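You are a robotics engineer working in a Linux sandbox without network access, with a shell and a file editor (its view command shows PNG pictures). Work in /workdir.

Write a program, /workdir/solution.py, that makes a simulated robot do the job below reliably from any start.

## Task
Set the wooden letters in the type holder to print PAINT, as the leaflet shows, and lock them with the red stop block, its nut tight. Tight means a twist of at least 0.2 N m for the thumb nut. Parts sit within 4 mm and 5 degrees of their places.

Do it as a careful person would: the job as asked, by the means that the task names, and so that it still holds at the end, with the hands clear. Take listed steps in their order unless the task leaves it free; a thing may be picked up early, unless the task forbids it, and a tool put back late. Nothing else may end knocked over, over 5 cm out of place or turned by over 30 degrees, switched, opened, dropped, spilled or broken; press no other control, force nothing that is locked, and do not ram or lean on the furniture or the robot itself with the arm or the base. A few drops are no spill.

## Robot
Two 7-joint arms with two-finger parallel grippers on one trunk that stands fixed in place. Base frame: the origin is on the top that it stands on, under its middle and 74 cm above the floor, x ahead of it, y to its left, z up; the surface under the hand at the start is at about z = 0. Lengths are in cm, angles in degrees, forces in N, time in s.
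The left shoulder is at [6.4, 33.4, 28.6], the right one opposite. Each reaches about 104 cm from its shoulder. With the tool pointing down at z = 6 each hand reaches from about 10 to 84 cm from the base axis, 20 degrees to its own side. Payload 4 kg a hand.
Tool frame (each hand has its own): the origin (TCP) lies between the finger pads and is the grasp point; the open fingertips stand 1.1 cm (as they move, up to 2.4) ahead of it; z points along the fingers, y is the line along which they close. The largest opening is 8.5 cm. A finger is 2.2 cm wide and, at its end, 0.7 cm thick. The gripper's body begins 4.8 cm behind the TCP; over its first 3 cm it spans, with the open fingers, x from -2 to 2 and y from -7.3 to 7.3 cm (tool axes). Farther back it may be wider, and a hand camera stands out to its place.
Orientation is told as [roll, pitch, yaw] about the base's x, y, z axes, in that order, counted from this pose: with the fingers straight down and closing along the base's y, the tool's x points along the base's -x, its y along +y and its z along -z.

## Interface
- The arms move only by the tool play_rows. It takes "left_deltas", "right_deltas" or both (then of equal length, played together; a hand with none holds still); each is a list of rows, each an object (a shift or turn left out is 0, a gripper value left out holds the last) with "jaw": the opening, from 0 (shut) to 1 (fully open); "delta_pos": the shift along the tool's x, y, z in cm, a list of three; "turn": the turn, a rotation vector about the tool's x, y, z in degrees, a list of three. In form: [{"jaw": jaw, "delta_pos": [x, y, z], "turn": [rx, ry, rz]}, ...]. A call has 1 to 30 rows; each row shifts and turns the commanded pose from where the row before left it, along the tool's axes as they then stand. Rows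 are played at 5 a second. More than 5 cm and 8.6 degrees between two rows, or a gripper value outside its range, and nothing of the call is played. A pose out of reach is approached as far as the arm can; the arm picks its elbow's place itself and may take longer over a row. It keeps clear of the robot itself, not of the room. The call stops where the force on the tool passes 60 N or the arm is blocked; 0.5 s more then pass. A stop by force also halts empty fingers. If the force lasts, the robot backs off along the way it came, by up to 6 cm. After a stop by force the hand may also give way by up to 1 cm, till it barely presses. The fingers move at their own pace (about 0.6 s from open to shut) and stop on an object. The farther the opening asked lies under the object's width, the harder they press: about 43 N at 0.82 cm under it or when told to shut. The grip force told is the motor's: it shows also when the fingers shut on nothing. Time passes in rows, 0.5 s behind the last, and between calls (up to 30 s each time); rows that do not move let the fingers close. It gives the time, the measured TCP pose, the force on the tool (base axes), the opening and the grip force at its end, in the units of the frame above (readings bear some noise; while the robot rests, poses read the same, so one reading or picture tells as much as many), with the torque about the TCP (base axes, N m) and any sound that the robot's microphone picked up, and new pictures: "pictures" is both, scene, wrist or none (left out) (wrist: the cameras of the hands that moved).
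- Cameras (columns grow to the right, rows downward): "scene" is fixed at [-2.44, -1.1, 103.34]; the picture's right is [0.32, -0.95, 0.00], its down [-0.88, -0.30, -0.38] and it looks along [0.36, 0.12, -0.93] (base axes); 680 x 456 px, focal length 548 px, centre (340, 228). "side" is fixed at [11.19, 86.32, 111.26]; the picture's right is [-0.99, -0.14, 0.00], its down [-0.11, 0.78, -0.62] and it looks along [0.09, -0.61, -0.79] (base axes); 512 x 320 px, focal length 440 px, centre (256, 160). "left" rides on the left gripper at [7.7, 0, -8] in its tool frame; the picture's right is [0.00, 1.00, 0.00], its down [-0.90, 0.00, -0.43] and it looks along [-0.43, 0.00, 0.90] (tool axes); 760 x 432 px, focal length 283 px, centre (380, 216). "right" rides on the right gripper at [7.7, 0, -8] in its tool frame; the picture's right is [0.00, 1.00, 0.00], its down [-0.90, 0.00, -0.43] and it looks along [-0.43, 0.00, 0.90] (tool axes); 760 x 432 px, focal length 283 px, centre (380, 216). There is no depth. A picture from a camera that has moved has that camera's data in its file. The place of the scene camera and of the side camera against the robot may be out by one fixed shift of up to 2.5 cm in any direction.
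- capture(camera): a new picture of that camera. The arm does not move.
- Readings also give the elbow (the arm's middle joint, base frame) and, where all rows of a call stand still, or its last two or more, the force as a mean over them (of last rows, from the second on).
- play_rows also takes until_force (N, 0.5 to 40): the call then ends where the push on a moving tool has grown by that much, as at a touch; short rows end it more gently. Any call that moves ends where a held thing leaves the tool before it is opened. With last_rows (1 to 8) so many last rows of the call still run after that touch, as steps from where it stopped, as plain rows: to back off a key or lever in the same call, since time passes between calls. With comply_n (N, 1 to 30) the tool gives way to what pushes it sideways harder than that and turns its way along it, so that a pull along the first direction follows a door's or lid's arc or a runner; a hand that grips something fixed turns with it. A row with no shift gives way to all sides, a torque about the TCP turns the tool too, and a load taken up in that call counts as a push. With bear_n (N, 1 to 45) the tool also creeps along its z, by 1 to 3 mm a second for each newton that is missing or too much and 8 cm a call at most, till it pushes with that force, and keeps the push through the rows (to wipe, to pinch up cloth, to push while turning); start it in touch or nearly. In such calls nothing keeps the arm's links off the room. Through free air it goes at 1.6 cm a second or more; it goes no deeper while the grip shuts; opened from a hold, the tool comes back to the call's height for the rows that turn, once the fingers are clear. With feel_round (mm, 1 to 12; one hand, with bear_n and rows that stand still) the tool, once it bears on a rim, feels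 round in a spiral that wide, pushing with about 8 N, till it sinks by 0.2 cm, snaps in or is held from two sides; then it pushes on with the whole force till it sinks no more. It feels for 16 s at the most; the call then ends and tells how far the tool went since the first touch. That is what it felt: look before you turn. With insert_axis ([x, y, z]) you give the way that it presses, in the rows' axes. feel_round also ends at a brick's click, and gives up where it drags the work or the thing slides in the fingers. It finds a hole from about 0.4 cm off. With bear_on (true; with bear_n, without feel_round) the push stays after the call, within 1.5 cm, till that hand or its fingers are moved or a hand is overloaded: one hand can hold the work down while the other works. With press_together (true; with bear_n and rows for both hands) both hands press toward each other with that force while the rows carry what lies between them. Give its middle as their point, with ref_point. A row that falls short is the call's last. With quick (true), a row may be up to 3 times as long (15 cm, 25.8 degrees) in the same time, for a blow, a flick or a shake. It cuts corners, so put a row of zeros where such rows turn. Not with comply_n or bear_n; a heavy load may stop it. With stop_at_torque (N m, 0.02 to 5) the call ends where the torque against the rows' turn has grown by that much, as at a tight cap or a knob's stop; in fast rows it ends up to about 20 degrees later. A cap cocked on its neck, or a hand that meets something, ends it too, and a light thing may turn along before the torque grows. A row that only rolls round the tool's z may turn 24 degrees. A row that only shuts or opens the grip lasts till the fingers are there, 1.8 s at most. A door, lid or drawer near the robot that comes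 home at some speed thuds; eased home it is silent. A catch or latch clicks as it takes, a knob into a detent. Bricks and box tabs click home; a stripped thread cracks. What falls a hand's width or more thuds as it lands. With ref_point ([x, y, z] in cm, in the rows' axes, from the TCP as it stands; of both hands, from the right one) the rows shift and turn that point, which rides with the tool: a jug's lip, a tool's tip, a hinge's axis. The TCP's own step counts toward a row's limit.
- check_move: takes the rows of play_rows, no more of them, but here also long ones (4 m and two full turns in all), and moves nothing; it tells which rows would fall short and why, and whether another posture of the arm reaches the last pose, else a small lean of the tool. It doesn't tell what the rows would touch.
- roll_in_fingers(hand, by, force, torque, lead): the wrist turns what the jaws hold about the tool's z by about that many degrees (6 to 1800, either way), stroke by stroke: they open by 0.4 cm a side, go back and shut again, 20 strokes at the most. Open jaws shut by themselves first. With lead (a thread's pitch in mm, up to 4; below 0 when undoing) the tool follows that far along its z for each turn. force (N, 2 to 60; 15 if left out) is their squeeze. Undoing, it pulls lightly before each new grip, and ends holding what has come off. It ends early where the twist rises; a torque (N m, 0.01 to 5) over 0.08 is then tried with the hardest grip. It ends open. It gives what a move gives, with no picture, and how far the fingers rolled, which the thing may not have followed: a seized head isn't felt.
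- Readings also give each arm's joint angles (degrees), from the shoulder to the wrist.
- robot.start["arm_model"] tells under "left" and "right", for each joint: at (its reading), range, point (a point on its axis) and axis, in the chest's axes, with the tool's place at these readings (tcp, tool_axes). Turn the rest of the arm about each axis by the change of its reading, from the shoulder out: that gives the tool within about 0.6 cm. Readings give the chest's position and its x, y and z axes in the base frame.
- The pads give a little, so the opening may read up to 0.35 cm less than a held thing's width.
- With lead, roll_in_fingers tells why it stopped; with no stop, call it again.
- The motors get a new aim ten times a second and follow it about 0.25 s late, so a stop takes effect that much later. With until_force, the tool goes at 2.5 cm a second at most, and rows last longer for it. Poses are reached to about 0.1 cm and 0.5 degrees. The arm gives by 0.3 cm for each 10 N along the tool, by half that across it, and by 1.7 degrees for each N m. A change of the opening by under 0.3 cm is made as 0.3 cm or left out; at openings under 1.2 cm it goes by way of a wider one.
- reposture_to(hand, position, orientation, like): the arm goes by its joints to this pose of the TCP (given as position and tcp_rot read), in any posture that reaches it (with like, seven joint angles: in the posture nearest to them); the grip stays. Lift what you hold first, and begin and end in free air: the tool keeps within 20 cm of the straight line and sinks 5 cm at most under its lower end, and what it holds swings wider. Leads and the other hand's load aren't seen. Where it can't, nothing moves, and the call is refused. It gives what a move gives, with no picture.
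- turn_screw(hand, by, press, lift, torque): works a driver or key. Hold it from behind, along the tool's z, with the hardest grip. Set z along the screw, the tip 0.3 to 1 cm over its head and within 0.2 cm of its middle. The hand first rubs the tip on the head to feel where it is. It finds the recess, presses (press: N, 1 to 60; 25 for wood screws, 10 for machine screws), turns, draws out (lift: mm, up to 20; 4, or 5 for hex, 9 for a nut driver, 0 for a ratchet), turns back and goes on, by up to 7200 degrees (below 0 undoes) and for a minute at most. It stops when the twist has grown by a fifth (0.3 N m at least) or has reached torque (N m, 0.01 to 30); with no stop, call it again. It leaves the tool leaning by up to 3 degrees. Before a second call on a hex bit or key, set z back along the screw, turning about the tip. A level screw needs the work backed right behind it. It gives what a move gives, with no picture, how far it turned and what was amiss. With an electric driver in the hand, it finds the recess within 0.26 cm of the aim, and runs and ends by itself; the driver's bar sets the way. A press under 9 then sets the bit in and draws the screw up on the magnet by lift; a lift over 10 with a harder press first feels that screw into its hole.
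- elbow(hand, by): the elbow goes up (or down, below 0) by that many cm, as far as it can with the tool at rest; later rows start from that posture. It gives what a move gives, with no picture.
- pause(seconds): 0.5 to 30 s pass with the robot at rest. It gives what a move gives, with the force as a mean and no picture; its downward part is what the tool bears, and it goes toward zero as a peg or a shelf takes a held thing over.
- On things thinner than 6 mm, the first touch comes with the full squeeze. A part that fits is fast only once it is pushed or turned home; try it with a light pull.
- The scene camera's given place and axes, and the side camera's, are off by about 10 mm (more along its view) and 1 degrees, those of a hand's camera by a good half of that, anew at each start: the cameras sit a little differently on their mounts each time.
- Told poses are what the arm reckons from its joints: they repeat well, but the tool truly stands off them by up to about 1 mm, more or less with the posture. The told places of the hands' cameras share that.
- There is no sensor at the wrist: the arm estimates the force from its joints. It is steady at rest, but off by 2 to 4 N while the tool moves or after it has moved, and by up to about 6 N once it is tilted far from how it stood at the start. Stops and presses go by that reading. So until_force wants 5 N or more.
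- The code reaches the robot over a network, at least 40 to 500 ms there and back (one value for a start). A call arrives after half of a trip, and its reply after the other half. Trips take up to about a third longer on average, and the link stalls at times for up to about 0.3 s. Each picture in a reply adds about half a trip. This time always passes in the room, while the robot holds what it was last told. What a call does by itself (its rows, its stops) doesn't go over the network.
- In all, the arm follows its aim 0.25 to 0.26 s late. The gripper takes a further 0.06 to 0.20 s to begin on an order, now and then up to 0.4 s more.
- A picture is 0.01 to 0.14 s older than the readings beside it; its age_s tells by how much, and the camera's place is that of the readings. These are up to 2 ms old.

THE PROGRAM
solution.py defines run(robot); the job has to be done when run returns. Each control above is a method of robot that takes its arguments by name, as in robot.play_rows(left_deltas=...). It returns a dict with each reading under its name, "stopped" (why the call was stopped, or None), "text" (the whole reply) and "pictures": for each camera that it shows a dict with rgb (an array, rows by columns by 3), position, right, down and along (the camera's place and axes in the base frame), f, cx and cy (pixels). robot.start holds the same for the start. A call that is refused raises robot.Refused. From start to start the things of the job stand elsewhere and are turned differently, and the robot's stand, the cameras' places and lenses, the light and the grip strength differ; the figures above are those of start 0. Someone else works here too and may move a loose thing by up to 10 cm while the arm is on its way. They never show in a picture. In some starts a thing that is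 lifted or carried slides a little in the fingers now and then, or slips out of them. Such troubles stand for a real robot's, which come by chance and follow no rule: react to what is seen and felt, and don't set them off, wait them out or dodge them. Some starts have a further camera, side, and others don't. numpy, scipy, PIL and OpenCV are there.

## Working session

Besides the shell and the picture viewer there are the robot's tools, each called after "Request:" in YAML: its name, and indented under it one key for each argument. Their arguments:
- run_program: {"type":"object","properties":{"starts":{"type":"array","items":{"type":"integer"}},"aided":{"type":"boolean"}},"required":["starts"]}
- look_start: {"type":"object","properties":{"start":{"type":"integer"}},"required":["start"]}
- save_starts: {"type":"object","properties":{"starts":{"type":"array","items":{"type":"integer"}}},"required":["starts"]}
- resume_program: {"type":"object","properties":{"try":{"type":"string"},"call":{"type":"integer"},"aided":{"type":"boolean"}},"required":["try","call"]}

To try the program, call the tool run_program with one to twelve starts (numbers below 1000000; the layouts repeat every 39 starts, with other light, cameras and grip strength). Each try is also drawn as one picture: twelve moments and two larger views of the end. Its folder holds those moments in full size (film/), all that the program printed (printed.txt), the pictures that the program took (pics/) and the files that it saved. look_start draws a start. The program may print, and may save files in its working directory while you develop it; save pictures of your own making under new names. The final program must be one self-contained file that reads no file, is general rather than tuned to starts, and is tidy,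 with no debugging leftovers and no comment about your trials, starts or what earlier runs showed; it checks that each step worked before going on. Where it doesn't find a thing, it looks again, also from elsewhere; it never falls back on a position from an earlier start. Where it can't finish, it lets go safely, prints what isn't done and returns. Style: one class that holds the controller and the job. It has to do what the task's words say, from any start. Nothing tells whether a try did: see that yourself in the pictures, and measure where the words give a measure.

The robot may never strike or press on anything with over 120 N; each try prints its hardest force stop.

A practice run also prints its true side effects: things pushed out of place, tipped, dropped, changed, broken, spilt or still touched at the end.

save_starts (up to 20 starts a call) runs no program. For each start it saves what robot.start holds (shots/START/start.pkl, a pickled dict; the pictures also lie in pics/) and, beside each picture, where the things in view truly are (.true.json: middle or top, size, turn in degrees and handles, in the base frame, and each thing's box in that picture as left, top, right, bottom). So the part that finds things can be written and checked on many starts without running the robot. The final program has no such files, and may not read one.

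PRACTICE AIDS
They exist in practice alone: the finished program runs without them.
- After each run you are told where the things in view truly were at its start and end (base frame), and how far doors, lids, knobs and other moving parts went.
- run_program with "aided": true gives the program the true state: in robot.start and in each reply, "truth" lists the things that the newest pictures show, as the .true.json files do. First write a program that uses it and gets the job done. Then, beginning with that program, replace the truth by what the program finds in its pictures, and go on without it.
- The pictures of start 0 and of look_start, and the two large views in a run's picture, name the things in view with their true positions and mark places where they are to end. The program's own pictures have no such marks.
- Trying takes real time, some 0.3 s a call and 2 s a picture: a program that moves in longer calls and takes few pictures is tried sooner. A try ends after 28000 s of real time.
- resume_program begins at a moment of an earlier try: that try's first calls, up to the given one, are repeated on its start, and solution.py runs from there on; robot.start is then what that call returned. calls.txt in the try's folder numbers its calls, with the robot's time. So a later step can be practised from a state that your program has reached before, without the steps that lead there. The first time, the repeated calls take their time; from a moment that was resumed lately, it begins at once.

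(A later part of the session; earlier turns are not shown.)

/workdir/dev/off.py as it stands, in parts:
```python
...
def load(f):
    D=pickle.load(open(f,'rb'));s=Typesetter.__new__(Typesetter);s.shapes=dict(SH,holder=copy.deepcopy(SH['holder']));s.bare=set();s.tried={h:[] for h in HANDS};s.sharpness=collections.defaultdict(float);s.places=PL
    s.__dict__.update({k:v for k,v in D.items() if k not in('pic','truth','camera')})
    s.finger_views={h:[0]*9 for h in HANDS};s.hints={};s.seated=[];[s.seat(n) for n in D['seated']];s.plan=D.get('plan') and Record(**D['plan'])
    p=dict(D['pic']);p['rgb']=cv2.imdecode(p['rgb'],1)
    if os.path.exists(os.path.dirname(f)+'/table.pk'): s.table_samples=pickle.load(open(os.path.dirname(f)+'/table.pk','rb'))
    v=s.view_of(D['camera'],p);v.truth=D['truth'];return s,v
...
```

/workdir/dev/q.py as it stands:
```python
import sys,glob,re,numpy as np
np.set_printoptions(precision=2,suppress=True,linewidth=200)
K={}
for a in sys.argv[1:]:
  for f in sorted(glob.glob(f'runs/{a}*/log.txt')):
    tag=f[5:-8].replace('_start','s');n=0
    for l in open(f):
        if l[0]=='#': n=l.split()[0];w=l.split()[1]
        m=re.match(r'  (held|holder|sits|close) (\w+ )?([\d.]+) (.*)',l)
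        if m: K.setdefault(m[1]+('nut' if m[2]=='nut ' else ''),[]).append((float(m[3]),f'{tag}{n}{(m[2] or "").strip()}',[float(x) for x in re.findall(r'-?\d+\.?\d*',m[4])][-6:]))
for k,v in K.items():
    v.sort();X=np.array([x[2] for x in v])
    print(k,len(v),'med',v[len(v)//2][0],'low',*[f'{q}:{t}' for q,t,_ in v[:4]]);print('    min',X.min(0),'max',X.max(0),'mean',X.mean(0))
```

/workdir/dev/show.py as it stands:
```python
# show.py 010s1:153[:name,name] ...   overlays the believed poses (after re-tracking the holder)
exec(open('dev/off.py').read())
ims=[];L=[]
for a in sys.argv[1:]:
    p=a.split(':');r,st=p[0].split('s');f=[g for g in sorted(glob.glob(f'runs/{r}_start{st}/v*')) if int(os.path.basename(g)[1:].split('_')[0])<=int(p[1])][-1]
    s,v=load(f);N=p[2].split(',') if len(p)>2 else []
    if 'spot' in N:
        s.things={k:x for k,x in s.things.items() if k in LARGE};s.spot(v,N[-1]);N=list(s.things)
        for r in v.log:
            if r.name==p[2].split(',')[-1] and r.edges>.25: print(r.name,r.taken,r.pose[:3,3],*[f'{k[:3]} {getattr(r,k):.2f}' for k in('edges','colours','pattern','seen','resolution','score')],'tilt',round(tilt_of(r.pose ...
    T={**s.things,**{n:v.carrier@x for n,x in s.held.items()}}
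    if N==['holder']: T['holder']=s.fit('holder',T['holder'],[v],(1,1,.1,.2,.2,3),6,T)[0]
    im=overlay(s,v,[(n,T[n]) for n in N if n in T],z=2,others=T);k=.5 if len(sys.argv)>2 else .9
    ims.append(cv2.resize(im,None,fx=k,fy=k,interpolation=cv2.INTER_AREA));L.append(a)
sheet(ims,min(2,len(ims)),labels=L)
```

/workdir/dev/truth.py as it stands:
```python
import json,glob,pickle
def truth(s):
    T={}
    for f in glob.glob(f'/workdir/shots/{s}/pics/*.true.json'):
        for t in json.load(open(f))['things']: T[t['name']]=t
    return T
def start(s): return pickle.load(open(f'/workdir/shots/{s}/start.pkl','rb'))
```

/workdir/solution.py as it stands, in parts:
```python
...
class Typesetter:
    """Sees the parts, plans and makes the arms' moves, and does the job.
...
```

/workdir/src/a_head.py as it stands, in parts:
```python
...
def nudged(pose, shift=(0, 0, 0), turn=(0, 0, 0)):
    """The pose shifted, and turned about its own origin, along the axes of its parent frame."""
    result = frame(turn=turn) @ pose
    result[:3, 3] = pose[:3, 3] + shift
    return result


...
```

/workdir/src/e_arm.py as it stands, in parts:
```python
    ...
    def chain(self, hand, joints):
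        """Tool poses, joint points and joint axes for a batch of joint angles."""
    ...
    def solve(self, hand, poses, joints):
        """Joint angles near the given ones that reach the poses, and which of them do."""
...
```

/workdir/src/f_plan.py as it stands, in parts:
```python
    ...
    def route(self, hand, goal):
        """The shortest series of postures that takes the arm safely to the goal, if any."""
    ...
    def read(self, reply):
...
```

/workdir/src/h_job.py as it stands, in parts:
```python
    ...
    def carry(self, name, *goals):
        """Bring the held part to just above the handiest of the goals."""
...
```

```bash
cd /workdir; ls runs/015_start11 | grep -v '^v'; python dev/q.py 015; grep -n -B3 -A1 'Setback' runs/015_start11/log.txt | sed -E 's/ +/ /g' | cut -c1-260; grep -n -B12 -A12 'Setback' runs/015_start12/log.txt | sed -E 's/ +/ /g' | cut -c1-160
```

```text
calls.txt
film
film.png
log.txt
pics
printed.txt
solution.py
close 55 med 0.9 low 0.03:015s11#125I 0.56:015s10#60I 0.63:015s14#59I 0.67:015s12#57I
    min [-0.3  -0.16 -0.38 -1.9  -1.5  -0.9 ] max [0.1  0.1  0.27 3.   2.1  1.7 ] mean [-0.   -0.    0.03 -0.01  0.11  0.07]
held 98 med 0.87 low 0.5:015s10#66I 0.65:015s10#68I 0.7:015s15#66I 0.71:015s11#113N
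    min [-0.26 -0.01 -0.09 -0.1  -9.3  -0.2 ] max [0.13 0.02 0.33 0.1  1.8  0.1 ] mean [-0.02  0.    0.02  0.   -0.36 -0.01]
holder 191 med 0.9 low 0.45:015s15#21 0.45:015s15#23 0.47:015s10#21 0.47:015s10#23
    min [-0.43 -0.25 -0.12 -0.3  -0.3  -0.4 ] max [0.31 0.2  0.09 0.2  0.3  0.5 ] mean [-0.01  0.   -0.    0.    0.01  0.  ]
sits 49 med 0.88 low 0.49:015s12#134stop 0.57:015s11#119N 0.72:015s12#154stop 0.74:015s12#112P
    min [-0.09 -0.08  0.   -0.   -0.1  -0.6 ] max [ 0.09  0.02  0.   -0.    0.2   1.2 ] mean [ 0.02 -0.03  0.    0.    0.03  0.07]
closenut 9 med 0.89 low 0.83:015s13#169nut 0.88:015s16#143nut 0.88:015s9#152nut 0.89:015s11#222nut
    min [-0.04 -0.08 -0.31 -0.7  -0.4  -0.  ] max [ 0.11  0.03  0.07  0.6   0.7  -0.  ] mean [ 0.02 -0.02 -0.06  0.    0.23  0.  ]
heldnut 16 med 0.91 low 0.86:015s13#176nut 0.88:015s12#170nut 0.9:015s11#228nut 0.9:015s13#178nut
    min [-0.15 -0.01 -0.12  0.   -0.2  -0.  ] max [ 0.1   0.02  0.14  0.1   1.6  -0.  ] mean [-0.02  0.    0.02  0.01  0.43  0.  ]
sitsnut 28 med 0.93 low 0.86:015s11#234nut 0.87:015s11#236nut 0.88:015s10#163nut 0.88:015s12#179nut
    min [-0.12 -0.08 -0.42 -0.1  -0.1  -0.  ] max [ 0.12  0.14  0.    0.1   0.1  -0.  ] mean [ 0.05  0.02 -0.19 -0.01  0.03  0.  ]
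54-#33 take/set_jaws l 113.9 [9.13, 43.94, 2.79] [0.1, 40.0, 73.3] F [-1.2, 2.4, 2.2] w 3.39 
55-#34 take/rise/glide l 115.4 [9.08, 43.93, 8.23] [0.2, 40.0, 73.3] F [0.1, 2.0, 0.7] w 3.39 
56-#35 ['carry', 'travel'] reposture_to REFUSED it found no way there; nothing moved
57:Setback: it found no way there; nothing moved
58-#36 recover/rise/glide l 117.0 [9.1, 43.92, 9.0] [0.2, 39.9, 73.3] F [0.1, 2.2, 0.2] w 3.39 
--
75-#49 take/set_jaws l 142.5 [9.3, 43.88, 2.79] [-0.4, 39.9, 73.3] F [-0.8, 1.6, 2.3] w 3.39 
76-#50 take/rise/glide l 143.9 [9.3, 43.9, 8.25] [-0.3, 39.9, 73.3] F [-0.9, 2.2, -0.8] w 3.39 
77-#51 ['carry', 'travel'] reposture_to REFUSED it found no way there; nothing moved
78:Setback: it found no way there; nothing moved
79-#52 recover/rise/glide l 145.7 [9.28, 43.86, 9.03] [-0.4, 39.9, 73.3] F [-0.8, 2.4, 0.3] w 3.39 
--
97-#66 take/set_jaws l 174.8 [7.65, 43.62, 2.33] [0.4, 55.2, 163.6] F [-0.3, 0.5, 1.7] w 4.79 
98-#67 take/rise/glide l 176.2 [7.64, 43.55, 7.88] [0.3, 55.1, 163.6] F [-0.2, 2.5, 1.9] w 4.79 
99-#68 ['carry', 'travel'] reposture_to REFUSED it found no way there; nothing moved
100:Setback: it found no way there; nothing moved
101-#69 recover/rise/glide l 177.6 [7.64, 43.57, 8.93] [0.4, 55.1, 163.7] F [-0.1, 1.4, 2.6] w 4.79 
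--
179-#124 straddle/glide l 279.6 [16.76, 9.51, 6.55] [0.1, 10.1, -126.0] F [0.3, 0.4, 1.8] w 5.71 
180-#125 straddle/picture left
181- close I 0.03 [17.43 10.46 -0.38] 0.0 [ 0.1 0.02 -0.38] [0. 1.6 0.5]
182:Setback: the I is no longer where it was
183-#126 recover/withdraw/glide l 281.6 [15.98, 8.58, 13.48] [0.2, 10.0, -126.0] F [-0.2, 1.0, 2.0] w 5.71 
--
349- sits nut 0.87 [ 0.12 0. -0.37] [-0. 0.1 -0. ]
350-#237 tighten l 670.0 [29.32, -3.21, 5.94] [0.4, -2.1, -120.1] F [0.2, 1.2, 3.6] w 2.55 [15, 89, -103, 108, 86, 100, 176] fingers rolled: 240.0 | strokes: 7 | stopped: the arm has no room for the strokes
351-#238 tighten/withdraw/glide l 671.6 [29.39, -2.99, 12.9] [0.5, -2.2, -120.2] F [-0.8, 1.8, 1.3] w 0.0 stopped in row 5 (left hand): the held thing left the tool; the commanded pose is now the measured one
352:Setback: the nut didn't come tight
353- plan nut 1.6 s ('left', 557, np.float64(2.6), False)
191-#127 insert/lower/glide r 319.4 [25.06, -16.91, 7.62] [0.1, 11.1, 89.0] F [-0.2, -0.8, -1.8] w 4.8 
192-#128 lower/aim/picture right
193- held stop 0.96 [-0. 0. 0.01] [ 0. 0.2 -0. ]
194- holder 0.94 [ 0.01 -0.01 0.01] [0.1 0. 0.1]
195-#129 insert/glide r 321.9 [25.16, -16.77, 7.32] [0.1, 11.1, 89.0] F [0.3, -0.1, -1.5] w 4.8 
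196-#130 insert/glide r 326.7 [25.15, -16.97, 4.49] [0.1, 10.7, 89.0] F [-0.8, 0.8, 1.4] w 4.8 
197-#131 insert/glide r 329.1 [25.16, -16.66, 4.52] [0.3, 10.8, 88.9] F [-2.0, -5.1, 1.0] w 4.8 
198-#132 insert/release/set_jaws r 330.9 [25.17, -16.66, 4.52] [0.2, 10.8, 89.0] F [-1.4, -0.2, -0.1] w 5.76 
199-#133 release/withdraw/glide r 332.8 [25.23, -15.18, 11.42] [0.1, 10.7, 89.0] F [-0.1, 0.2, -1.2] w 5.76 
200-#134 sits/picture right
201- holder 0.85 [-0.04 0.01 -0.04] [ 0.1 -0. -0. ]
202- sits stop 0.49 [-0.07 -0. 0. ] [0. 0. 0.3]
203:Setback: the stop doesn't sit in its place
204- plan stop 0.5 s ('right', 690, np.float64(4.800000000000001), False)
205-#135 approach/travel r 335.8 [25.24, -14.73, 13.08] [0.4, 11.8, 89.0] F [-0.5, 0.1, -1.8] w 5.76 [81, 20, 37, 127, -6, 46, -131] 
206-#136 approach/set_jaws r 337.4 [25.25, -14.75, 13.06] [0.5, 11.8, 89.0] F [-0.5, 0.2, -1.5] w 8.51 
207-#137 approach/picture right
208- spot stop 1.4 s holder:0.0 stop:0.1 nut:0.1 missed ['leaflet', 'L', 'E']
209- plan stop 0.5 s ('right', 668, np.float64(4.800000000000001), False)
210-#138 straddle/set_jaws r 341.7 [25.24, -14.75, 13.06] [0.5, 11.8, 89.0] F [-0.4, 0.1, -1.5] w 5.73 
211-#139 straddle/glide r 343.6 [25.31, -16.04, 7.62] [1.6, 12.4, 89.3] F [-0.8, -0.9, 0.2] w 5.73 
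212-#140 straddle/picture right
213- close stop 0.94 [ 25.11 -16.91 1.06] 0.0 [ 0.01 0.04 -0.04] [1.6 0.3 0.1]
214-#141 straddle/glide r 345.6 [25.08, -16.22, 6.55] [0.1, 12.0, 88.9] F [0.5, -2.1, 1.5] w 5.73 
215-#142 straddle/glide r 348.4 [25.15, -16.74, 4.47] [0.1, 12.0, 88.9] F [0.0, -0.6, 1.6] w 5.73 
```

```bash
cd /workdir && python dev/show.py 015s12:134:holder,stop 015s15:21:holder 015s10:21:holder 015s11:119:holder,N && sed -n 1,125p runs/015_start11/log.txt | sed -E 's/ +/ /g;s/, /,/g' | grep -v 'straddle\|set_jaws' | cut -c1-150
```

```text
 spot None 2.3 s leaflet: holder:1.6 stop:1.5/t5 N:2.4 A:2.1 E:2.3 P:2.3 I:1.7 L:2.2 nut:1.6 missed ['T']
 spot None 2.7 s leaflet: holder:0.1 A:0.2 N:0.3 P:0.3 E:0.2 L:0.2 missed ['T','I','stop','nut']
 spot None 3.0 s leaflet: N:0.1 A:0.1 P:0.1 E:0.1 missed ['holder','T','I','stop','nut','L']
 spot None 1.8 s leaflet: missed ['holder','T','N','I','A','P','stop','nut','E','L']
#1 survey/rise/glide l 12.0 [42.62,42.98,36.0] [0.0,-0.1,0.0] F [1.0,0.3,0.2] w 8.51 
#2 survey/picture left
 spot None 2.4 s leaflet: holder:0.2 N:0.1 A:0.1 E:0.1 P:0.1 missed ['T','I','stop','nut','L']
#3 survey/rise/glide r 16.1 [37.55,1.94,36.06] [0.0,0.0,0.0] F [-1.4,0.6,0.5] w 8.51 
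#4 survey/picture right
 spot None 2.7 s leaflet: holder:0.1 N:0.4 A:0.2 P:0.3 E:0.3 L:0.3 missed ['T','I','stop','nut']
#5 survey/choose_rest/travel r 23.4 [47.09,-26.46,36.38] [-0.1,0.3,-104.8] F [1.4,2.2,0.1] w 8.51 [12,14,4,80,-1,86,68] 
#6 survey/choose_rest/travel r 27.5 [37.14,-50.98,36.0] [-0.2,0.0,150.1] F [0.2,1.1,1.0] w 8.51 [-30,6,1,90,0,84,1] 
#7 survey/choose_rest/travel l 36.4 [37.17,50.99,35.97] [0.1,-0.2,-150.1] F [-0.8,0.7,3.5] w 8.51 [-26,6,5,90,-1,84,1] 
#8 survey/picture scene
 spot None 3.1 s leaflet: holder:1.6 stop:1.5/t5 N:2.4 A:2.2 E:2.4 P:2.3 I:1.7 L:2.3 nut:1.6 missed ['T']
#9 survey/look_at/travel l 43.3 [28.14,7.65,28.5] [-0.6,25.6,134.8] F [1.2,0.5,2.5] w 8.51 [22,-12,-23,126,-6,39,2] 
#10 survey/look_at/picture left
 spot None 2.5 s leaflet: holder:0.3 stop:0.1 A:0.3 P:0.2 I:0.3 L:0.4 missed ['T','N','nut','E']
#11 find/look_at/travel l 48.0 [29.64,2.66,28.51] [-0.5,25.5,134.9] F [1.1,1.7,-0.4] w 8.51 [22,-4,-32,120,4,38,-12] 
#12 find/look_at/picture left
 spot T 3.2 s leaflet: holder:0.2 stop:0.1 P:0.2 I:0.2 nut:0.2 missed ['T','N','A','L','E']
#13 approach/find/picture scene
 spot None 2.1 s stop:1.5/t5 I:1.7 nut:1.6 missed ['holder','T','N','A','P','leaflet','L','E']
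#14 find/look_at/travel l 56.7 [28.38,22.26,28.52] [-0.2,25.5,-179.7] F [2.3,0.7,0.8] w 8.51 [23,-22,-16,132,13,50,-46] 
#15 find/look_at/picture left
 spot T 4.3 s leaflet: holder:0.2 stop:0.0/t5 N:0.4 A:0.2 P:0.1 E:0.3 I:0.3 L:0.2 missed ['T','nut']
#16 approach/find/picture scene
 spot None 2.8 s leaflet: holder:1.6 stop:1.5/t5 I:1.7 nut:1.6 missed ['T','N','A','P','L','E']
#17 find/look_at/travel l 69.4 [12.28,3.59,28.54] [-0.3,25.7,90.1] F [-0.5,1.6,0.5] w 8.51 [66,-16,-2,130,-14,43,30] 
#18 find/look_at/picture left
 spot T 2.4 s leaflet: holder:0.2 stop:0.2/t6 I:0.2 nut:0.1 missed ['T','N','A','P','L']
#19 approach/find/picture scene
 spot None 1.9 s leaflet: stop:1.5/t5 P:2.3 missed ['holder','T','N','I','A','nut','L']
#20 find/look_at/travel l 77.1 [49.73,2.74,28.54] [-0.5,25.5,134.9] F [-0.9,0.4,0.6] w 8.51 [28,16,-4,98,-6,42,17] 
#21 find/look_at/picture left
 spot T 5.7 s stop:0.1/t5 missed ['holder','T','N','I','A','P','nut','leaflet','E','L']
#22 approach/find/picture scene
 spot None 2.4 s leaflet: holder:1.6 stop:1.5/t5 A:2.2 E:2.4 I:1.7 L:2.3 nut:1.6 missed ['T','N','P']
#23 find/look_at/travel l 88.3 [18.34,15.91,27.37] [-0.2,0.5,135.1] F [1.1,1.4,1.7] w 8.51 [51,-12,-2,123,0,68,-8] 
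#24 find/look_at/picture left
 spot T 2.7 s N:0.5 A:0.4 P:0.1 E:0.4 I:0.2 T:0.2 L:0.3 nut:0.2 missed ['holder','stop','leaflet']
 plan T 2.1 s ('left',744,np.float64(3.399999999999999),[50.0,32.0,0.0])
#25 approach/travel l 98.1 [26.59,35.35,18.23] [-22.7,-3.7,-75.5] F [-0.7,-0.4,1.1] w 8.51 [-2,15,14,122,-7,67,-84] 
#26 approach/travel l 102.8 [10.74,49.72,9.58] [-0.1,41.8,75.0] F [0.1,1.5,1.3] w 8.51 [-54,41,29,120,-14,67,-160] 
#27 approach/picture left
 spot T 1.2 s N:0.2 L:0.2 T:0.1 missed ['holder','I','A','P','stop','nut','E']
 plan T 2.1 s ('left',568,np.float64(3.399999999999999),[50.0,32.0,0.0])
 close T 0.94 [ 8.9 43.18 0.01] 0.0 [-0. 0.05 0.03] [ 0.8 0.2 -0.1]
#34 take/rise/glide l 115.4 [9.08,43.93,8.23] [0.2,40.0,73.3] F [0.1,2.0,0.7] w 3.39 
#35 ['carry','travel'] reposture_to REFUSED it found no way there; nothing moved
Setback: it found no way there; nothing moved
#36 recover/rise/glide l 117.0 [9.1,43.92,9.0] [0.2,39.9,73.3] F [0.1,2.2,0.2] w 3.39 
#37 ['recover','carry','travel'] reposture_to REFUSED it found no way there; nothing moved
#38 recover/put_down/glide l 123.7 [9.12,43.89,2.8] [0.1,40.0,73.3] F [-1.6,2.9,3.1] w 3.39 stopped in row 26 (left hand): touch
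#40 release/withdraw/glide l 126.4 [10.39,48.22,8.21] [0.1,39.9,73.3] F [-0.5,1.5,0.6] w 4.31 
 plan T 2.5 s ('left',718,np.float64(3.399999999999999),[50.0,32.0,0.0])
#41 approach/travel l 129.9 [10.81,49.41,9.73] [0.1,39.9,73.3] F [0.6,2.5,1.1] w 4.31 [-53,39,29,122,-13,64,-160] 
#43 approach/picture left
 spot T 1.5 s N:0.2 L:0.2 T:0.1 missed ['holder','I','A','P','stop','nut','E']
 plan T 1.8 s ('left',717,np.float64(3.399999999999999),[50.0,32.0,0.0])
 close T 0.94 [ 9. 43.11 -0.03] 0.0 [ 0.03 -0.09 -0.13] [-1.5 -0.3 -0. ]
#50 take/rise/glide l 143.9 [9.3,43.9,8.25] [-0.3,39.9,73.3] F [-0.9,2.2,-0.8] w 3.39 
#51 ['carry','travel'] reposture_to REFUSED it found no way there; nothing moved
Setback: it found no way there; nothing moved
#52 recover/rise/glide l 145.7 [9.28,43.86,9.03] [-0.4,39.9,73.3] F [-0.8,2.4,0.3] w 3.39 
#53 ['recover','carry','travel'] reposture_to REFUSED it found no way there; nothing moved
#54 recover/put_down/glide l 152.6 [9.29,43.87,2.76] [-0.4,39.9,73.3] F [-0.9,1.1,3.9] w 3.39 stopped in row 26 (left hand): touch
#56 release/withdraw/glide l 155.2 [10.62,48.28,8.16] [-0.4,39.8,73.3] F [-1.8,1.0,1.2] w 4.31 
 plan T 2.1 s ('left',867,np.float64(4.8),[50.0,32.0,0.0])
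#57 approach/travel l 159.8 [4.76,47.05,7.5] [-0.9,47.4,118.1] F [0.9,0.6,1.1] w 4.31 [-90,46,29,124,-22,66,-160] 
#58 approach/travel l 162.3 [0.34,45.6,7.49] [0.3,55.3,163.8] F [1.2,2.1,2.6] w 4.31 [-129,51,25,124,-28,70,-163] 
#60 approach/picture left
 spot T 1.3 s T:0.1 missed ['holder','N','I','A','P','stop','nut','L','E']
 plan T 2.2 s ('left',691,np.float64(4.8),[50.0,32.0,0.0])
 close T 0.89 [ 9.19 43.12 -0.1 ] 0.0 [-0.03 0. -0.04] [0. 1.6 0.3]
#67 take/rise/glide l 176.2 [7.64,43.55,7.88] [0.3,55.1,163.6] F [-0.2,2.5,1.9] w 4.79 
#68 ['carry','travel'] reposture_to REFUSED it found no way there; nothing moved
Setback: it found no way there; nothing moved
#69 recover/rise/glide l 177.6 [7.64,43.57,8.93] [0.4,55.1,163.7] F [-0.1,1.4,2.6] w 4.79 
#70 recover/carry/travel l 181.3 [31.67,56.23,6.09] [-10.7,52.0,153.7] F [0.8,1.5,3.0] w 4.79 [-79,49,10,137,-85,60,-164] 
#71 recover/carry/travel l 184.8 [54.51,40.39,6.91] [0.3,55.3,163.8] F [0.2,1.6,2.2] w 4.79 [-39,51,-10,137,-139,55,-168] 
#72 recover/put_down/glide l 189.2 [54.47,40.46,2.36] [0.3,55.3,163.8] F [1.9,0.8,2.9] w 4.79 
#74 release/withdraw/glide l 191.9 [48.93,42.14,6.33] [0.3,55.3,163.9] F [0.5,2.5,1.9] w 5.71 
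 plan T 0.6 s ('left',599,np.float64(4.8),False)
#75 approach/travel l 196.2 [51.53,29.25,7.4] [-42.8,27.7,51.7] F [0.4,2.2,2.6] w 5.71 [-22,46,6,117,-77,56,-148] 
#76 approach/travel l 199.9 [56.03,40.01,12.16] [-0.3,-0.2,-16.3] F [-1.0,1.6,2.5] w 5.71 [8,39,26,91,-20,55,-138] 
#78 approach/picture left
 spot T 2.7 s P:0.1 T:0.1 missed ['holder','N','I','A','stop','nut','E','L','leaflet']
 plan T 0.4 s ('left',336,np.float64(4.8),False)
 close T 0.79 [56. 40. -0.03] 0.0 [-0.02 -0.06 -0.07] [-1.4 1.6 -0.8]
#85 take/rise/glide l 213.0 [55.99,39.93,8.72] [0.0,-0.1,-16.3] F [-0.2,-0.2,1.0] w 4.79 
#86 lower/carry/travel l 215.8 [31.82,13.56,23.62] [0.2,-0.1,-98.8] F [-0.9,1.6,1.1] w 4.79 [37,7,0,113,0,60,-118] 
#87 lower/carry/travel l 218.1 [31.89,13.56,8.57] [0.1,-0.1,-98.7] F [-1.2,0.7,3.3] w 4.79 [37,24,1,127,0,29,-117] 
#88 lower/aim/picture left
 held T 0.74 [-0.12 -0.01 0.05] [ 0. -2.1 -0. ]
```

View /workdir/tmp/a.png

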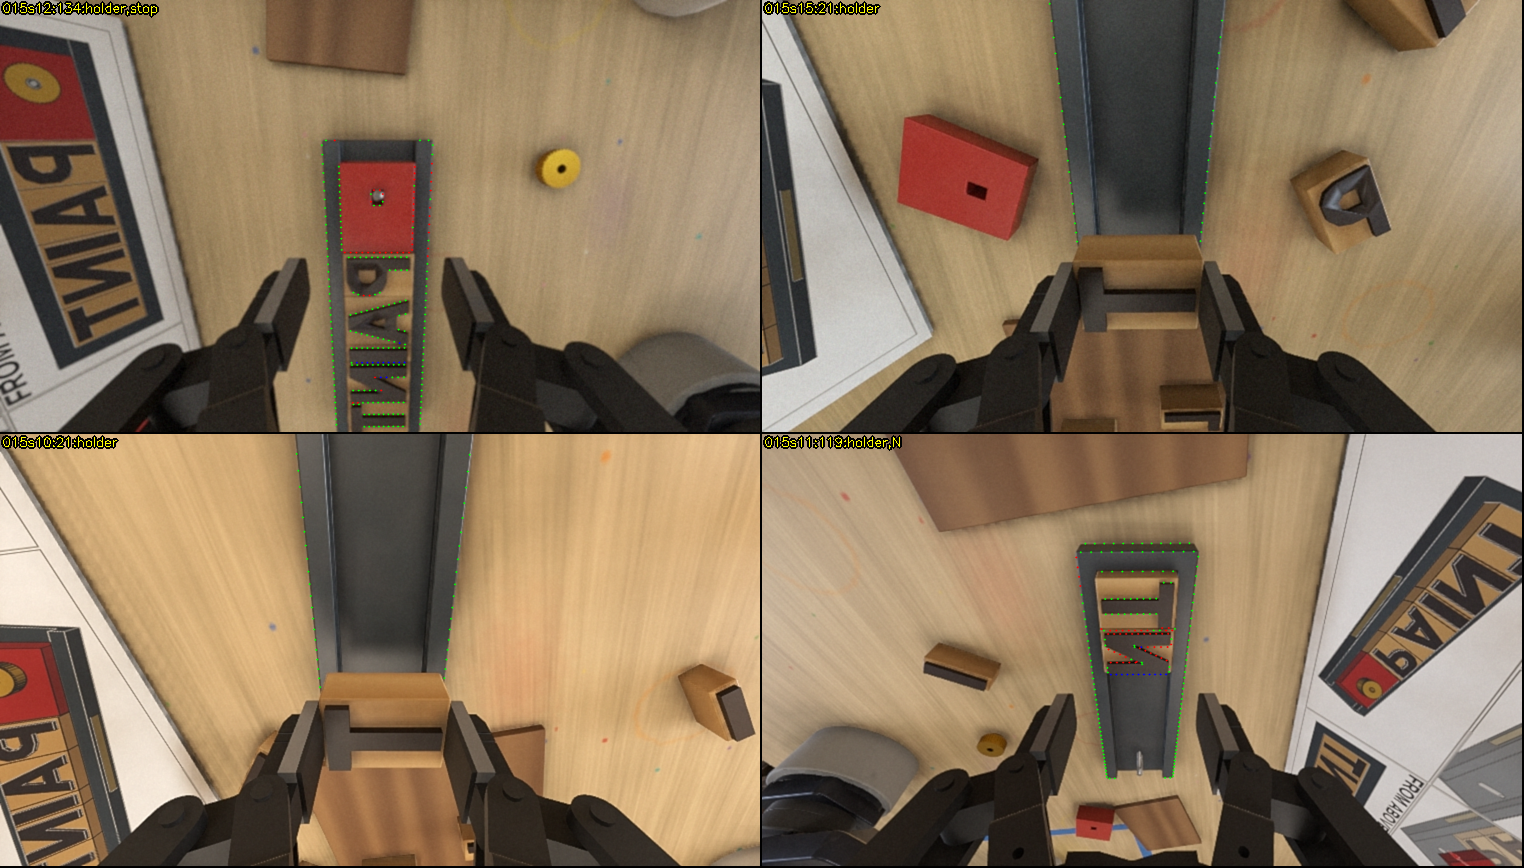

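```bash
cd /workdir && ls runs/015_start11/v0[2-7]* && cat > tmp/t.py <<'E'
exec(open('dev/off.py').read())
for f in ('031','063'):
    s,v=load(sorted(g for g in glob.glob('runs/015_start11/v*') if os.path.basename(g)[1:4]<=f)[-1])
    p=s.plan;n='T';h=s.hand
    tool=nudged(s.things.pop(n)@p.grip,(0,0,5.5));s.held[n]=inv(p.grip);s.opening[h]=p.width
    s.joints[h]=s.solve(h,tool[None],s.joints[h][None])[0][0];s.tool[h]=tool
    print('from',s.joints[h],tool[:3,3])
    def travel(hand,goal):
        stops=s.route(hand,goal)
        for start,end in zip(stops,stops[1:]):
            for joints in np.linspace(start, end, int(np.abs(end - start)[:6].max() / 60) + 2)[1:]:
                tool = s.chain(hand, joints)[0][0]
                print(joints.round(1).tolist(),tool[:3,3].round(1).tolist(),Rotation.from_matrix(tool[:3, :3] * (-1, 1, -1)).as_euler("xyz", True).round(1).tolist())
    s.travel=travel;s.carry(n,p.stage)
E
python tmp/t.py; sed -n 33,37p runs/015_start11/calls.txt | cut -c1-300;sed -n 66,70p runs/015_start11/calls.txt | cut -c1-300; grep -h -B1 REFUSED runs/01*/log.txt | cut -c1-150 | head -30
```

```text
runs/015_start11/v021_left.pkl
runs/015_start11/v022_scene.pkl
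runs/015_start11/v024_left.pkl
runs/015_start11/v027_left.pkl
runs/015_start11/v030_left.pkl
runs/015_start11/v043_left.pkl
runs/015_start11/v046_left.pkl
runs/015_start11/v060_left.pkl
runs/015_start11/v063_left.pkl
runs/015_start11/v078_left.pkl
from [ -52.46   38.93   29.21  132.37  -14.4    55.13 -157.61] [ 9.1  43.89  8.26]
[-70.6, 31.5, -28.6, 119.0, -12.0, 51.2, -49.6] [31.8, 45.6, 12.3] [-2.3, -29.6, -77.3]
[-88.8, 24.0, -86.4, 105.7, -9.7, 47.3, 58.3] [49.5, 32.5, 35.3] [-0.0, 40.0, 135.0]
[-59.9, 51.9, -50.9, 128.9, 5.2, -1.8, 67.4] [49.5, 32.5, 7.3] [-0.0, 40.0, 135.0]
from [-122.88   51.59   26.3   136.16  -34.38   62.49 -156.79] [ 7.59 43.6   7.86]
[-91.4, 52.7, -14.0, 112.7, -23.4, 66.1, -23.3] [24.0, 50.5, 8.1] [-6.3, -57.6, -55.6]
[-60.0, 53.8, -54.3, 89.3, -12.5, 69.7, 110.1] [50.0, 33.6, 22.0] [0.0, 55.0, 90.0]
[-57.2, 68.7, -47.6, 91.7, -6.1, 57.0, 118.4] [50.0, 33.6, 7.0] [0.0, 55.0, 90.0]
33 113.9 s play_rows
34 115.4 s play_rows
35 117.0 s play_rows
36 123.7 s play_rows
37 124.8 s play_rows
66 184.8 s reposture_to
67 189.2 s play_rows
68 190.2 s play_rows
69 191.9 s play_rows
70 196.2 s reposture_to
#34 rise/glide/g l 104.5 [9.08, 43.89, 8.37] [0.5, 40.2, 73.4] F [-1.0, 1.8, 0.7] w 3.39  
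#35 ['carry', 'travel', 'g'] reposture_to REFUSED it found no way there; nothing moved
--
#34 take/rise/glide l 115.4 [9.08, 43.93, 8.23] [0.2, 40.0, 73.3] F [0.1, 2.0, 0.7] w 3.39  
#35 ['carry', 'travel'] reposture_to REFUSED it found no way there; nothing moved
--
#36 recover/rise/glide l 117.0 [9.1, 43.92, 9.0] [0.2, 39.9, 73.3] F [0.1, 2.2, 0.2] w 3.39  
#37 ['recover', 'carry', 'travel'] reposture_to REFUSED it found no way there; nothing moved
--
#50 take/rise/glide l 143.9 [9.3, 43.9, 8.25] [-0.3, 39.9, 73.3] F [-0.9, 2.2, -0.8] w 3.39  
#51 ['carry', 'travel'] reposture_to REFUSED it found no way there; nothing moved
--
#52 recover/rise/glide l 145.7 [9.28, 43.86, 9.03] [-0.4, 39.9, 73.3] F [-0.8, 2.4, 0.3] w 3.39  
#53 ['recover', 'carry', 'travel'] reposture_to REFUSED it found no way there; nothing moved
--
#67 take/rise/glide l 176.2 [7.64, 43.55, 7.88] [0.3, 55.1, 163.6] F [-0.2, 2.5, 1.9] w 4.79  
#68 ['carry', 'travel'] reposture_to REFUSED it found no way there; nothing moved
```

```bash
cd /workdir && cat src/[a-z]_*.py > solution.py && cat >> solution.py <<'E'
def run(robot):
    import pickle
    s=Typesetter.__new__(Typesetter);D=pickle.load(open('/workdir/runs/015_start11/v030_left.pkl','rb'));s.arms=D['arms'];s.tool={};s.joints={};s.opening={};s.read(robot.start);h='left'
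    def go(j):
        tool = s.chain(h, j)[0][0]
        angles = Rotation.from_matrix(tool[:3, :3] * (-1, 1, -1)).as_euler("xyz", True)
        try: s.read(robot.reposture_to(hand=h, position=tool[:3, 3].tolist(), orientation=angles.tolist(),like=j.tolist()));print('ok',j.round(),s.joints[h].round(),tool[:3,3].round());return True
        except robot.Refused as e: print('REF',j.round(),tool[:3,3].round(),e)
    a=s.joints[h];b=np.array([-88.8, 24.0, -86.4, 105.7, -9.7, 47.3, 58.3])
    for k in (1,.5,.35,.25,.12,.06):
        if go(a+k*(b-a)): break
    for k in np.arange(k+.12,1,.12): go(a+k*(b-a))
E
```

```text
(no output)
```

Request:
resume_program:
  try: "015_start11"
  call: 34

```text
start 11: the program ran to its end; ended at 131 s after 8 calls; force stops 0; side effects: type t is still touched; picture: runs/016_start11/film.png
truly, at the start (base frame, cm): type holder middle [30.6, 4.9, 1.7], turned -99.0 degrees; letter t block middle [8.8, 43.1, 1.2], turned -17.0 degrees; letter n block middle [28.0, 42.8, 1.8], turned -91.0 degrees; letter i block middle [17.5, 10.5, 1.2], turned 54.0 degrees; letter a block middle [38.2, 25.4, 1.8], turned -114.0 degrees; letter p block middle [45.1, 41.7, 1.2], turned -37.0 degrees; stop block middle [20.8, -17.8, 1.2], turned 73.0 degrees; thumb nut middle [14.9, 0.5, 0.7], turned -142.0 degrees; poster type leaflet middle [54.3, 1.6, 13.3], turned -88.0 degrees; letter e block middle [34.4, 33.1, 1.8], turned -93.0 degrees; letter board middle [30.0, 31.5, 0.3], turned -90.0 degrees; letter l block middle [25.5, 28.9, 1.8], turned -92.0 degrees; stop block board middle [29.3, -22.4, 0.3], turned -81.0 degrees; purple painting shirt middle [32.0, 74.1, 0.6], its own corners (two of the hem, then the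 upper outer ends) [[15.3, 51.0, 0.8], [48.6, 51.0, 0.3], [57.2, 85.5, 0.3], [6.8, 85.5, 0.8]], the middle of its top edge [32.0, 94.4, 0.6], 100% lying open
truly, at the end (base frame, cm): type holder middle [30.6, 4.9, 1.7], turned -99.0 degrees; letter t block middle [49.0, 34.0, 30.8], turned 57.0 degrees; letter n block middle [28.0, 42.8, 1.8], turned -91.0 degrees; letter i block middle [17.5, 10.5, 1.2], turned 54.0 degrees; letter a block middle [38.2, 25.4, 1.8], turned -114.0 degrees; letter p block middle [45.1, 41.7, 1.2], turned -37.0 degrees; stop block middle [20.8, -17.8, 1.2], turned 73.0 degrees; thumb nut middle [14.9, 0.5, 0.7], turned -142.0 degrees; letter e block middle [34.4, 33.1, 1.8], turned -93.0 degrees; letter board middle [30.0, 31.5, 0.3], turned -90.0 degrees; letter l block middle [25.5, 28.9, 1.8], turned -92.0 degrees; poster type leaflet middle [54.3, 1.6, 13.3], turned -88.0 degrees; pink rag middle [20.9, -69.7, 1.8], its own corners [[20.5, -73.4, 0.1], [25.3, -61.7, 0.3], [23.6, -64.4, 2.5], [14.4, -80.8, 0.1]], 29% lying open
REF [-89.  24. -86. 106. -10.  47.  58.] [49. 33. 35.] it found no way there; nothing moved
REF [-70.  31. -28. 119. -12.  51. -50.] [32. 46. 12.] it found no way there; nothing moved
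ok [-65.  33. -11. 123. -13.  52. -82.] [-62.  33.  -7. 123. -15.  53. -79.] [24. 46.  9.]
ok [-69.  32. -25. 120. -12.  51. -56.] [-69.  31. -24. 120. -13.  51. -55.] [30. 46. 11.]
ok [-74.  30. -39. 117. -12.  50. -30.] [-73.  29. -37. 117. -13.  50. -29.] [36. 45. 15.]
ok [-78.  28. -53. 114. -11.  49.  -4.] [-77.  28. -51. 114. -12.  50.  -3.] [41. 42. 20.]
ok [-83.  26. -67. 110. -10.  49.  22.] [-82.  26. -65. 110. -12.  49.  23.] [46. 39. 26.]
ok [-87.  25. -81. 107. -10.  48.  47.] [-87.  25. -81. 107.  -9.  48.  47.] [49. 35. 33.]
```

```bash
cd /workdir && for f in runs/01[15]_start*/log.txt; do echo -n "${f:5:12} "; grep -E 'lower/carry/travel|tighten [lr]' $f | sed -E 's/ +/ /g;s/, /,/g' | awk '/carry/{l=$11;p=1} /tighten/{if(p)printf "%s => ",l;p=0; printf "%s t%d r%d ",$11,$4,$14}'; echo; done | cut -c1-250
```

```text
011_start2/l [29,23,-4,121,3,36,163] => [62,34,42,126,-42,33,-102] t385 r1030 [72,41,58,126,-54,42,-170] t445 r800 [45,30,18,126,-18,25,-58] t508 r553 
011_start4/l [35,21,1,125,0,33,63] => [76,41,60,129,-55,43,-170] t387 r1010 [73,40,56,129,-55,41,-170] t459 r900 [40,29,8,128,-10,24,-38] t497 r219 
011_start5/l [49,17,0,132,0,31,57] => [90,36,58,137,-57,36,-171] t461 r1010 [88,35,55,137,-56,34,-173] t533 r900 [53,26,6,136,-9,18,-43] t571 r219 
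011_start6/l [68,40,-1,88,1,52,21] => [40,59,-55,87,51,64,163] t359 r900 [40,59,-56,88,54,64,162] t431 r900 [46,53,-42,88,41,56,101] t471 r322 
011_start7/l [57,43,-1,80,1,56,30] => [33,58,-50,82,48,61,157] t488 r880 [31,60,-53,82,50,63,157] t561 r900 [35,55,-42,82,40,57,110] t602 r322 
011_start8/l [59,42,1,83,-1,55,-61] => [32,60,-54,83,52,65,162] t543 r980 [32,60,-54,84,52,64,162] t615 r900 [48,49,-20,84,22,51,35] t653 r245 
015_start10/ [62,42,2,82,-2,55,-137] => [34,59,-52,83,48,62,136] t366 r1030 [33,60,-55,83,52,64,165] t438 r930 [44,52,-31,83,30,53,69] t508 r429 [34,60,-54,83,51,63,164] t571 r530 [52,48,-16,84,16,50,26] t593 r12 
015_start11/ [58,31,1,106,-1,43,-137] => [20,52,-58,108,56,52,124] t539 r1030 [18,55,-62,108,59,55,160] t613 r940 [15,89,-103,108,86,100,176] t670 r240 [57,37,-1,106,1,37,91] t707 r17 
015_start12/ [70,43,0,82,0,56,-68] => [42,61,-55,83,53,65,164] t477 r990 [43,60,-55,83,53,65,164] t550 r900 [50,53,-36,84,36,55,82] t625 r475 
015_start13/ [51,23,-2,122,1,35,58] => [90,40,54,126,-53,41,-167] t424 r1000 [88,39,51,126,-52,40,-168] t496 r900 [66,32,19,125,-23,27,-78] t535 r296 
015_start14/ [54,33,0,101,0,45,-49] => [19,56,-61,102,57,59,163] t379 r980 [20,56,-60,102,57,59,163] t450 r900 [46,40,-13,103,13,39,-19] t526 r476 [42,41,-18,103,18,40,-16] t600 r530 
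015_start15/ [16,19,2,130,-2,31,-103] => [55,36,58,135,-57,38,-172] t377 r850 [57,38,60,135,-59,39,-171] t449 r900 [33,27,24,135,-32,22,-67] t511 r454 [35,28,27,135,-34,23,-72] t523 r2 
015_start16/ [59,38,1,92,-1,51,-60] => [27,59,-58,92,55,63,166] t378 r990 [29,58,-56,92,54,61,156] t450 r890 [45,46,-23,93,24,46,36] t488 r254 
015_start9/l [63,61,2,42,-2,77,-70] => [52,69,-35,42,33,76,156] t375 r960 [53,69,-33,42,32,76,156] t447 r900 [60,66,-9,42,10,73,24] t485 r270 
```

```bash
cd /workdir && for k in 10 11 14 15; do grep -E 'tighten [lr]|sits nut' runs/015_start$k/log.txt | sed -E 's/ +/ /g;s/, /,/g' | awk '/tighten/{$6="";$7="";$8="";$11=""} {print}' | tail -n 6| cut -c1-250;echo; done
```

```text
#157 tighten l 508.4 [32.14,-14.59,5.49]    w 3.83  fingers rolled: 429.0 | strokes: 8
 sits nut 0.94 [-0.06 0.1 -0.38] [-0. -0.1 -0. ]
#159 tighten l 571.9 [31.97,-14.62,5.57]    w 3.8  fingers rolled: 530.0 | strokes: 7
 sits nut 0.94 [ 0.1 0.01 -0.42] [-0. 0.1 -0. ]
#161 tighten l 593.2 [32.02,-14.59,5.53]    w 3.96  fingers rolled: 12.0 | strokes: 2 | stopped: the twist at the wrist rose to the torque asked for
 sits nut 0.88 [ 0.01 -0.02 -0. ] [-0. 0. 0.]

 sits nut 0.86 [ 0.07 0.04 -0.09] [-0. 0. -0.]
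#235 tighten l 613.7 [29.31,-3.3,5.91]    w 3.84  fingers rolled: 940.0 | strokes: 6
 sits nut 0.87 [ 0.12 0. -0.37] [-0. 0.1 -0. ]
#237 tighten l 670.0 [29.32,-3.21,5.94]    w 2.55  fingers rolled: 240.0 | strokes: 7 | stopped: the arm has no room for the strokes
#250 tighten l 707.8 [28.88,-4.34,5.96]    w 3.84  fingers rolled: 17.0 | strokes: 2 | stopped: the twist at the wrist rose to the torque asked for
 sits nut 0.93 [ 0.03 0.02 -0. ] [0. 0. 0.]

#154 tighten l 450.9 [32.44,-3.87,5.66]    w 3.84  fingers rolled: 900.0 | strokes: 6
 sits nut 0.94 [ 0.11 0.02 -0.36] [-0. 0.1 -0. ]
#156 tighten l 526.2 [32.51,-3.94,5.58]    w 3.84  fingers rolled: 476.0 | strokes: 8
 sits nut 0.88 [-0.05 -0.08 -0.37] [ 0.1 -0.1 -0. ]
#158 tighten l 600.8 [32.44,-3.9,5.66]    w 3.89  fingers rolled: 530.0 | strokes: 9 | stopped: the twist at the wrist rose to the torque asked for
 sits nut 0.93 [ 0.03 0.01 -0. ] [-0. 0. 0.]

#157 tighten r 449.1 [34.86,-25.3,5.8]    w 3.84  fingers rolled: 900.0 | strokes: 6
 sits nut 0.94 [ 0.06 0.08 -0.32] [-0.1 0. -0. ]
#159 tighten r 511.0 [34.82,-25.39,5.74]    w 3.87  fingers rolled: 454.0 | strokes: 6
 sits nut 0.94 [-0.12 -0.01 -0.42] [ 0. -0.1 0. ]
#161 tighten r 523.0 [34.8,-25.4,5.75]    w 3.84  fingers rolled: 2.0 | strokes: 2 | stopped: the twist at the wrist rose to the torque asked for
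 sits nut 0.93 [ 0. -0.04 -0. ] [-0. 0. -0.]
```

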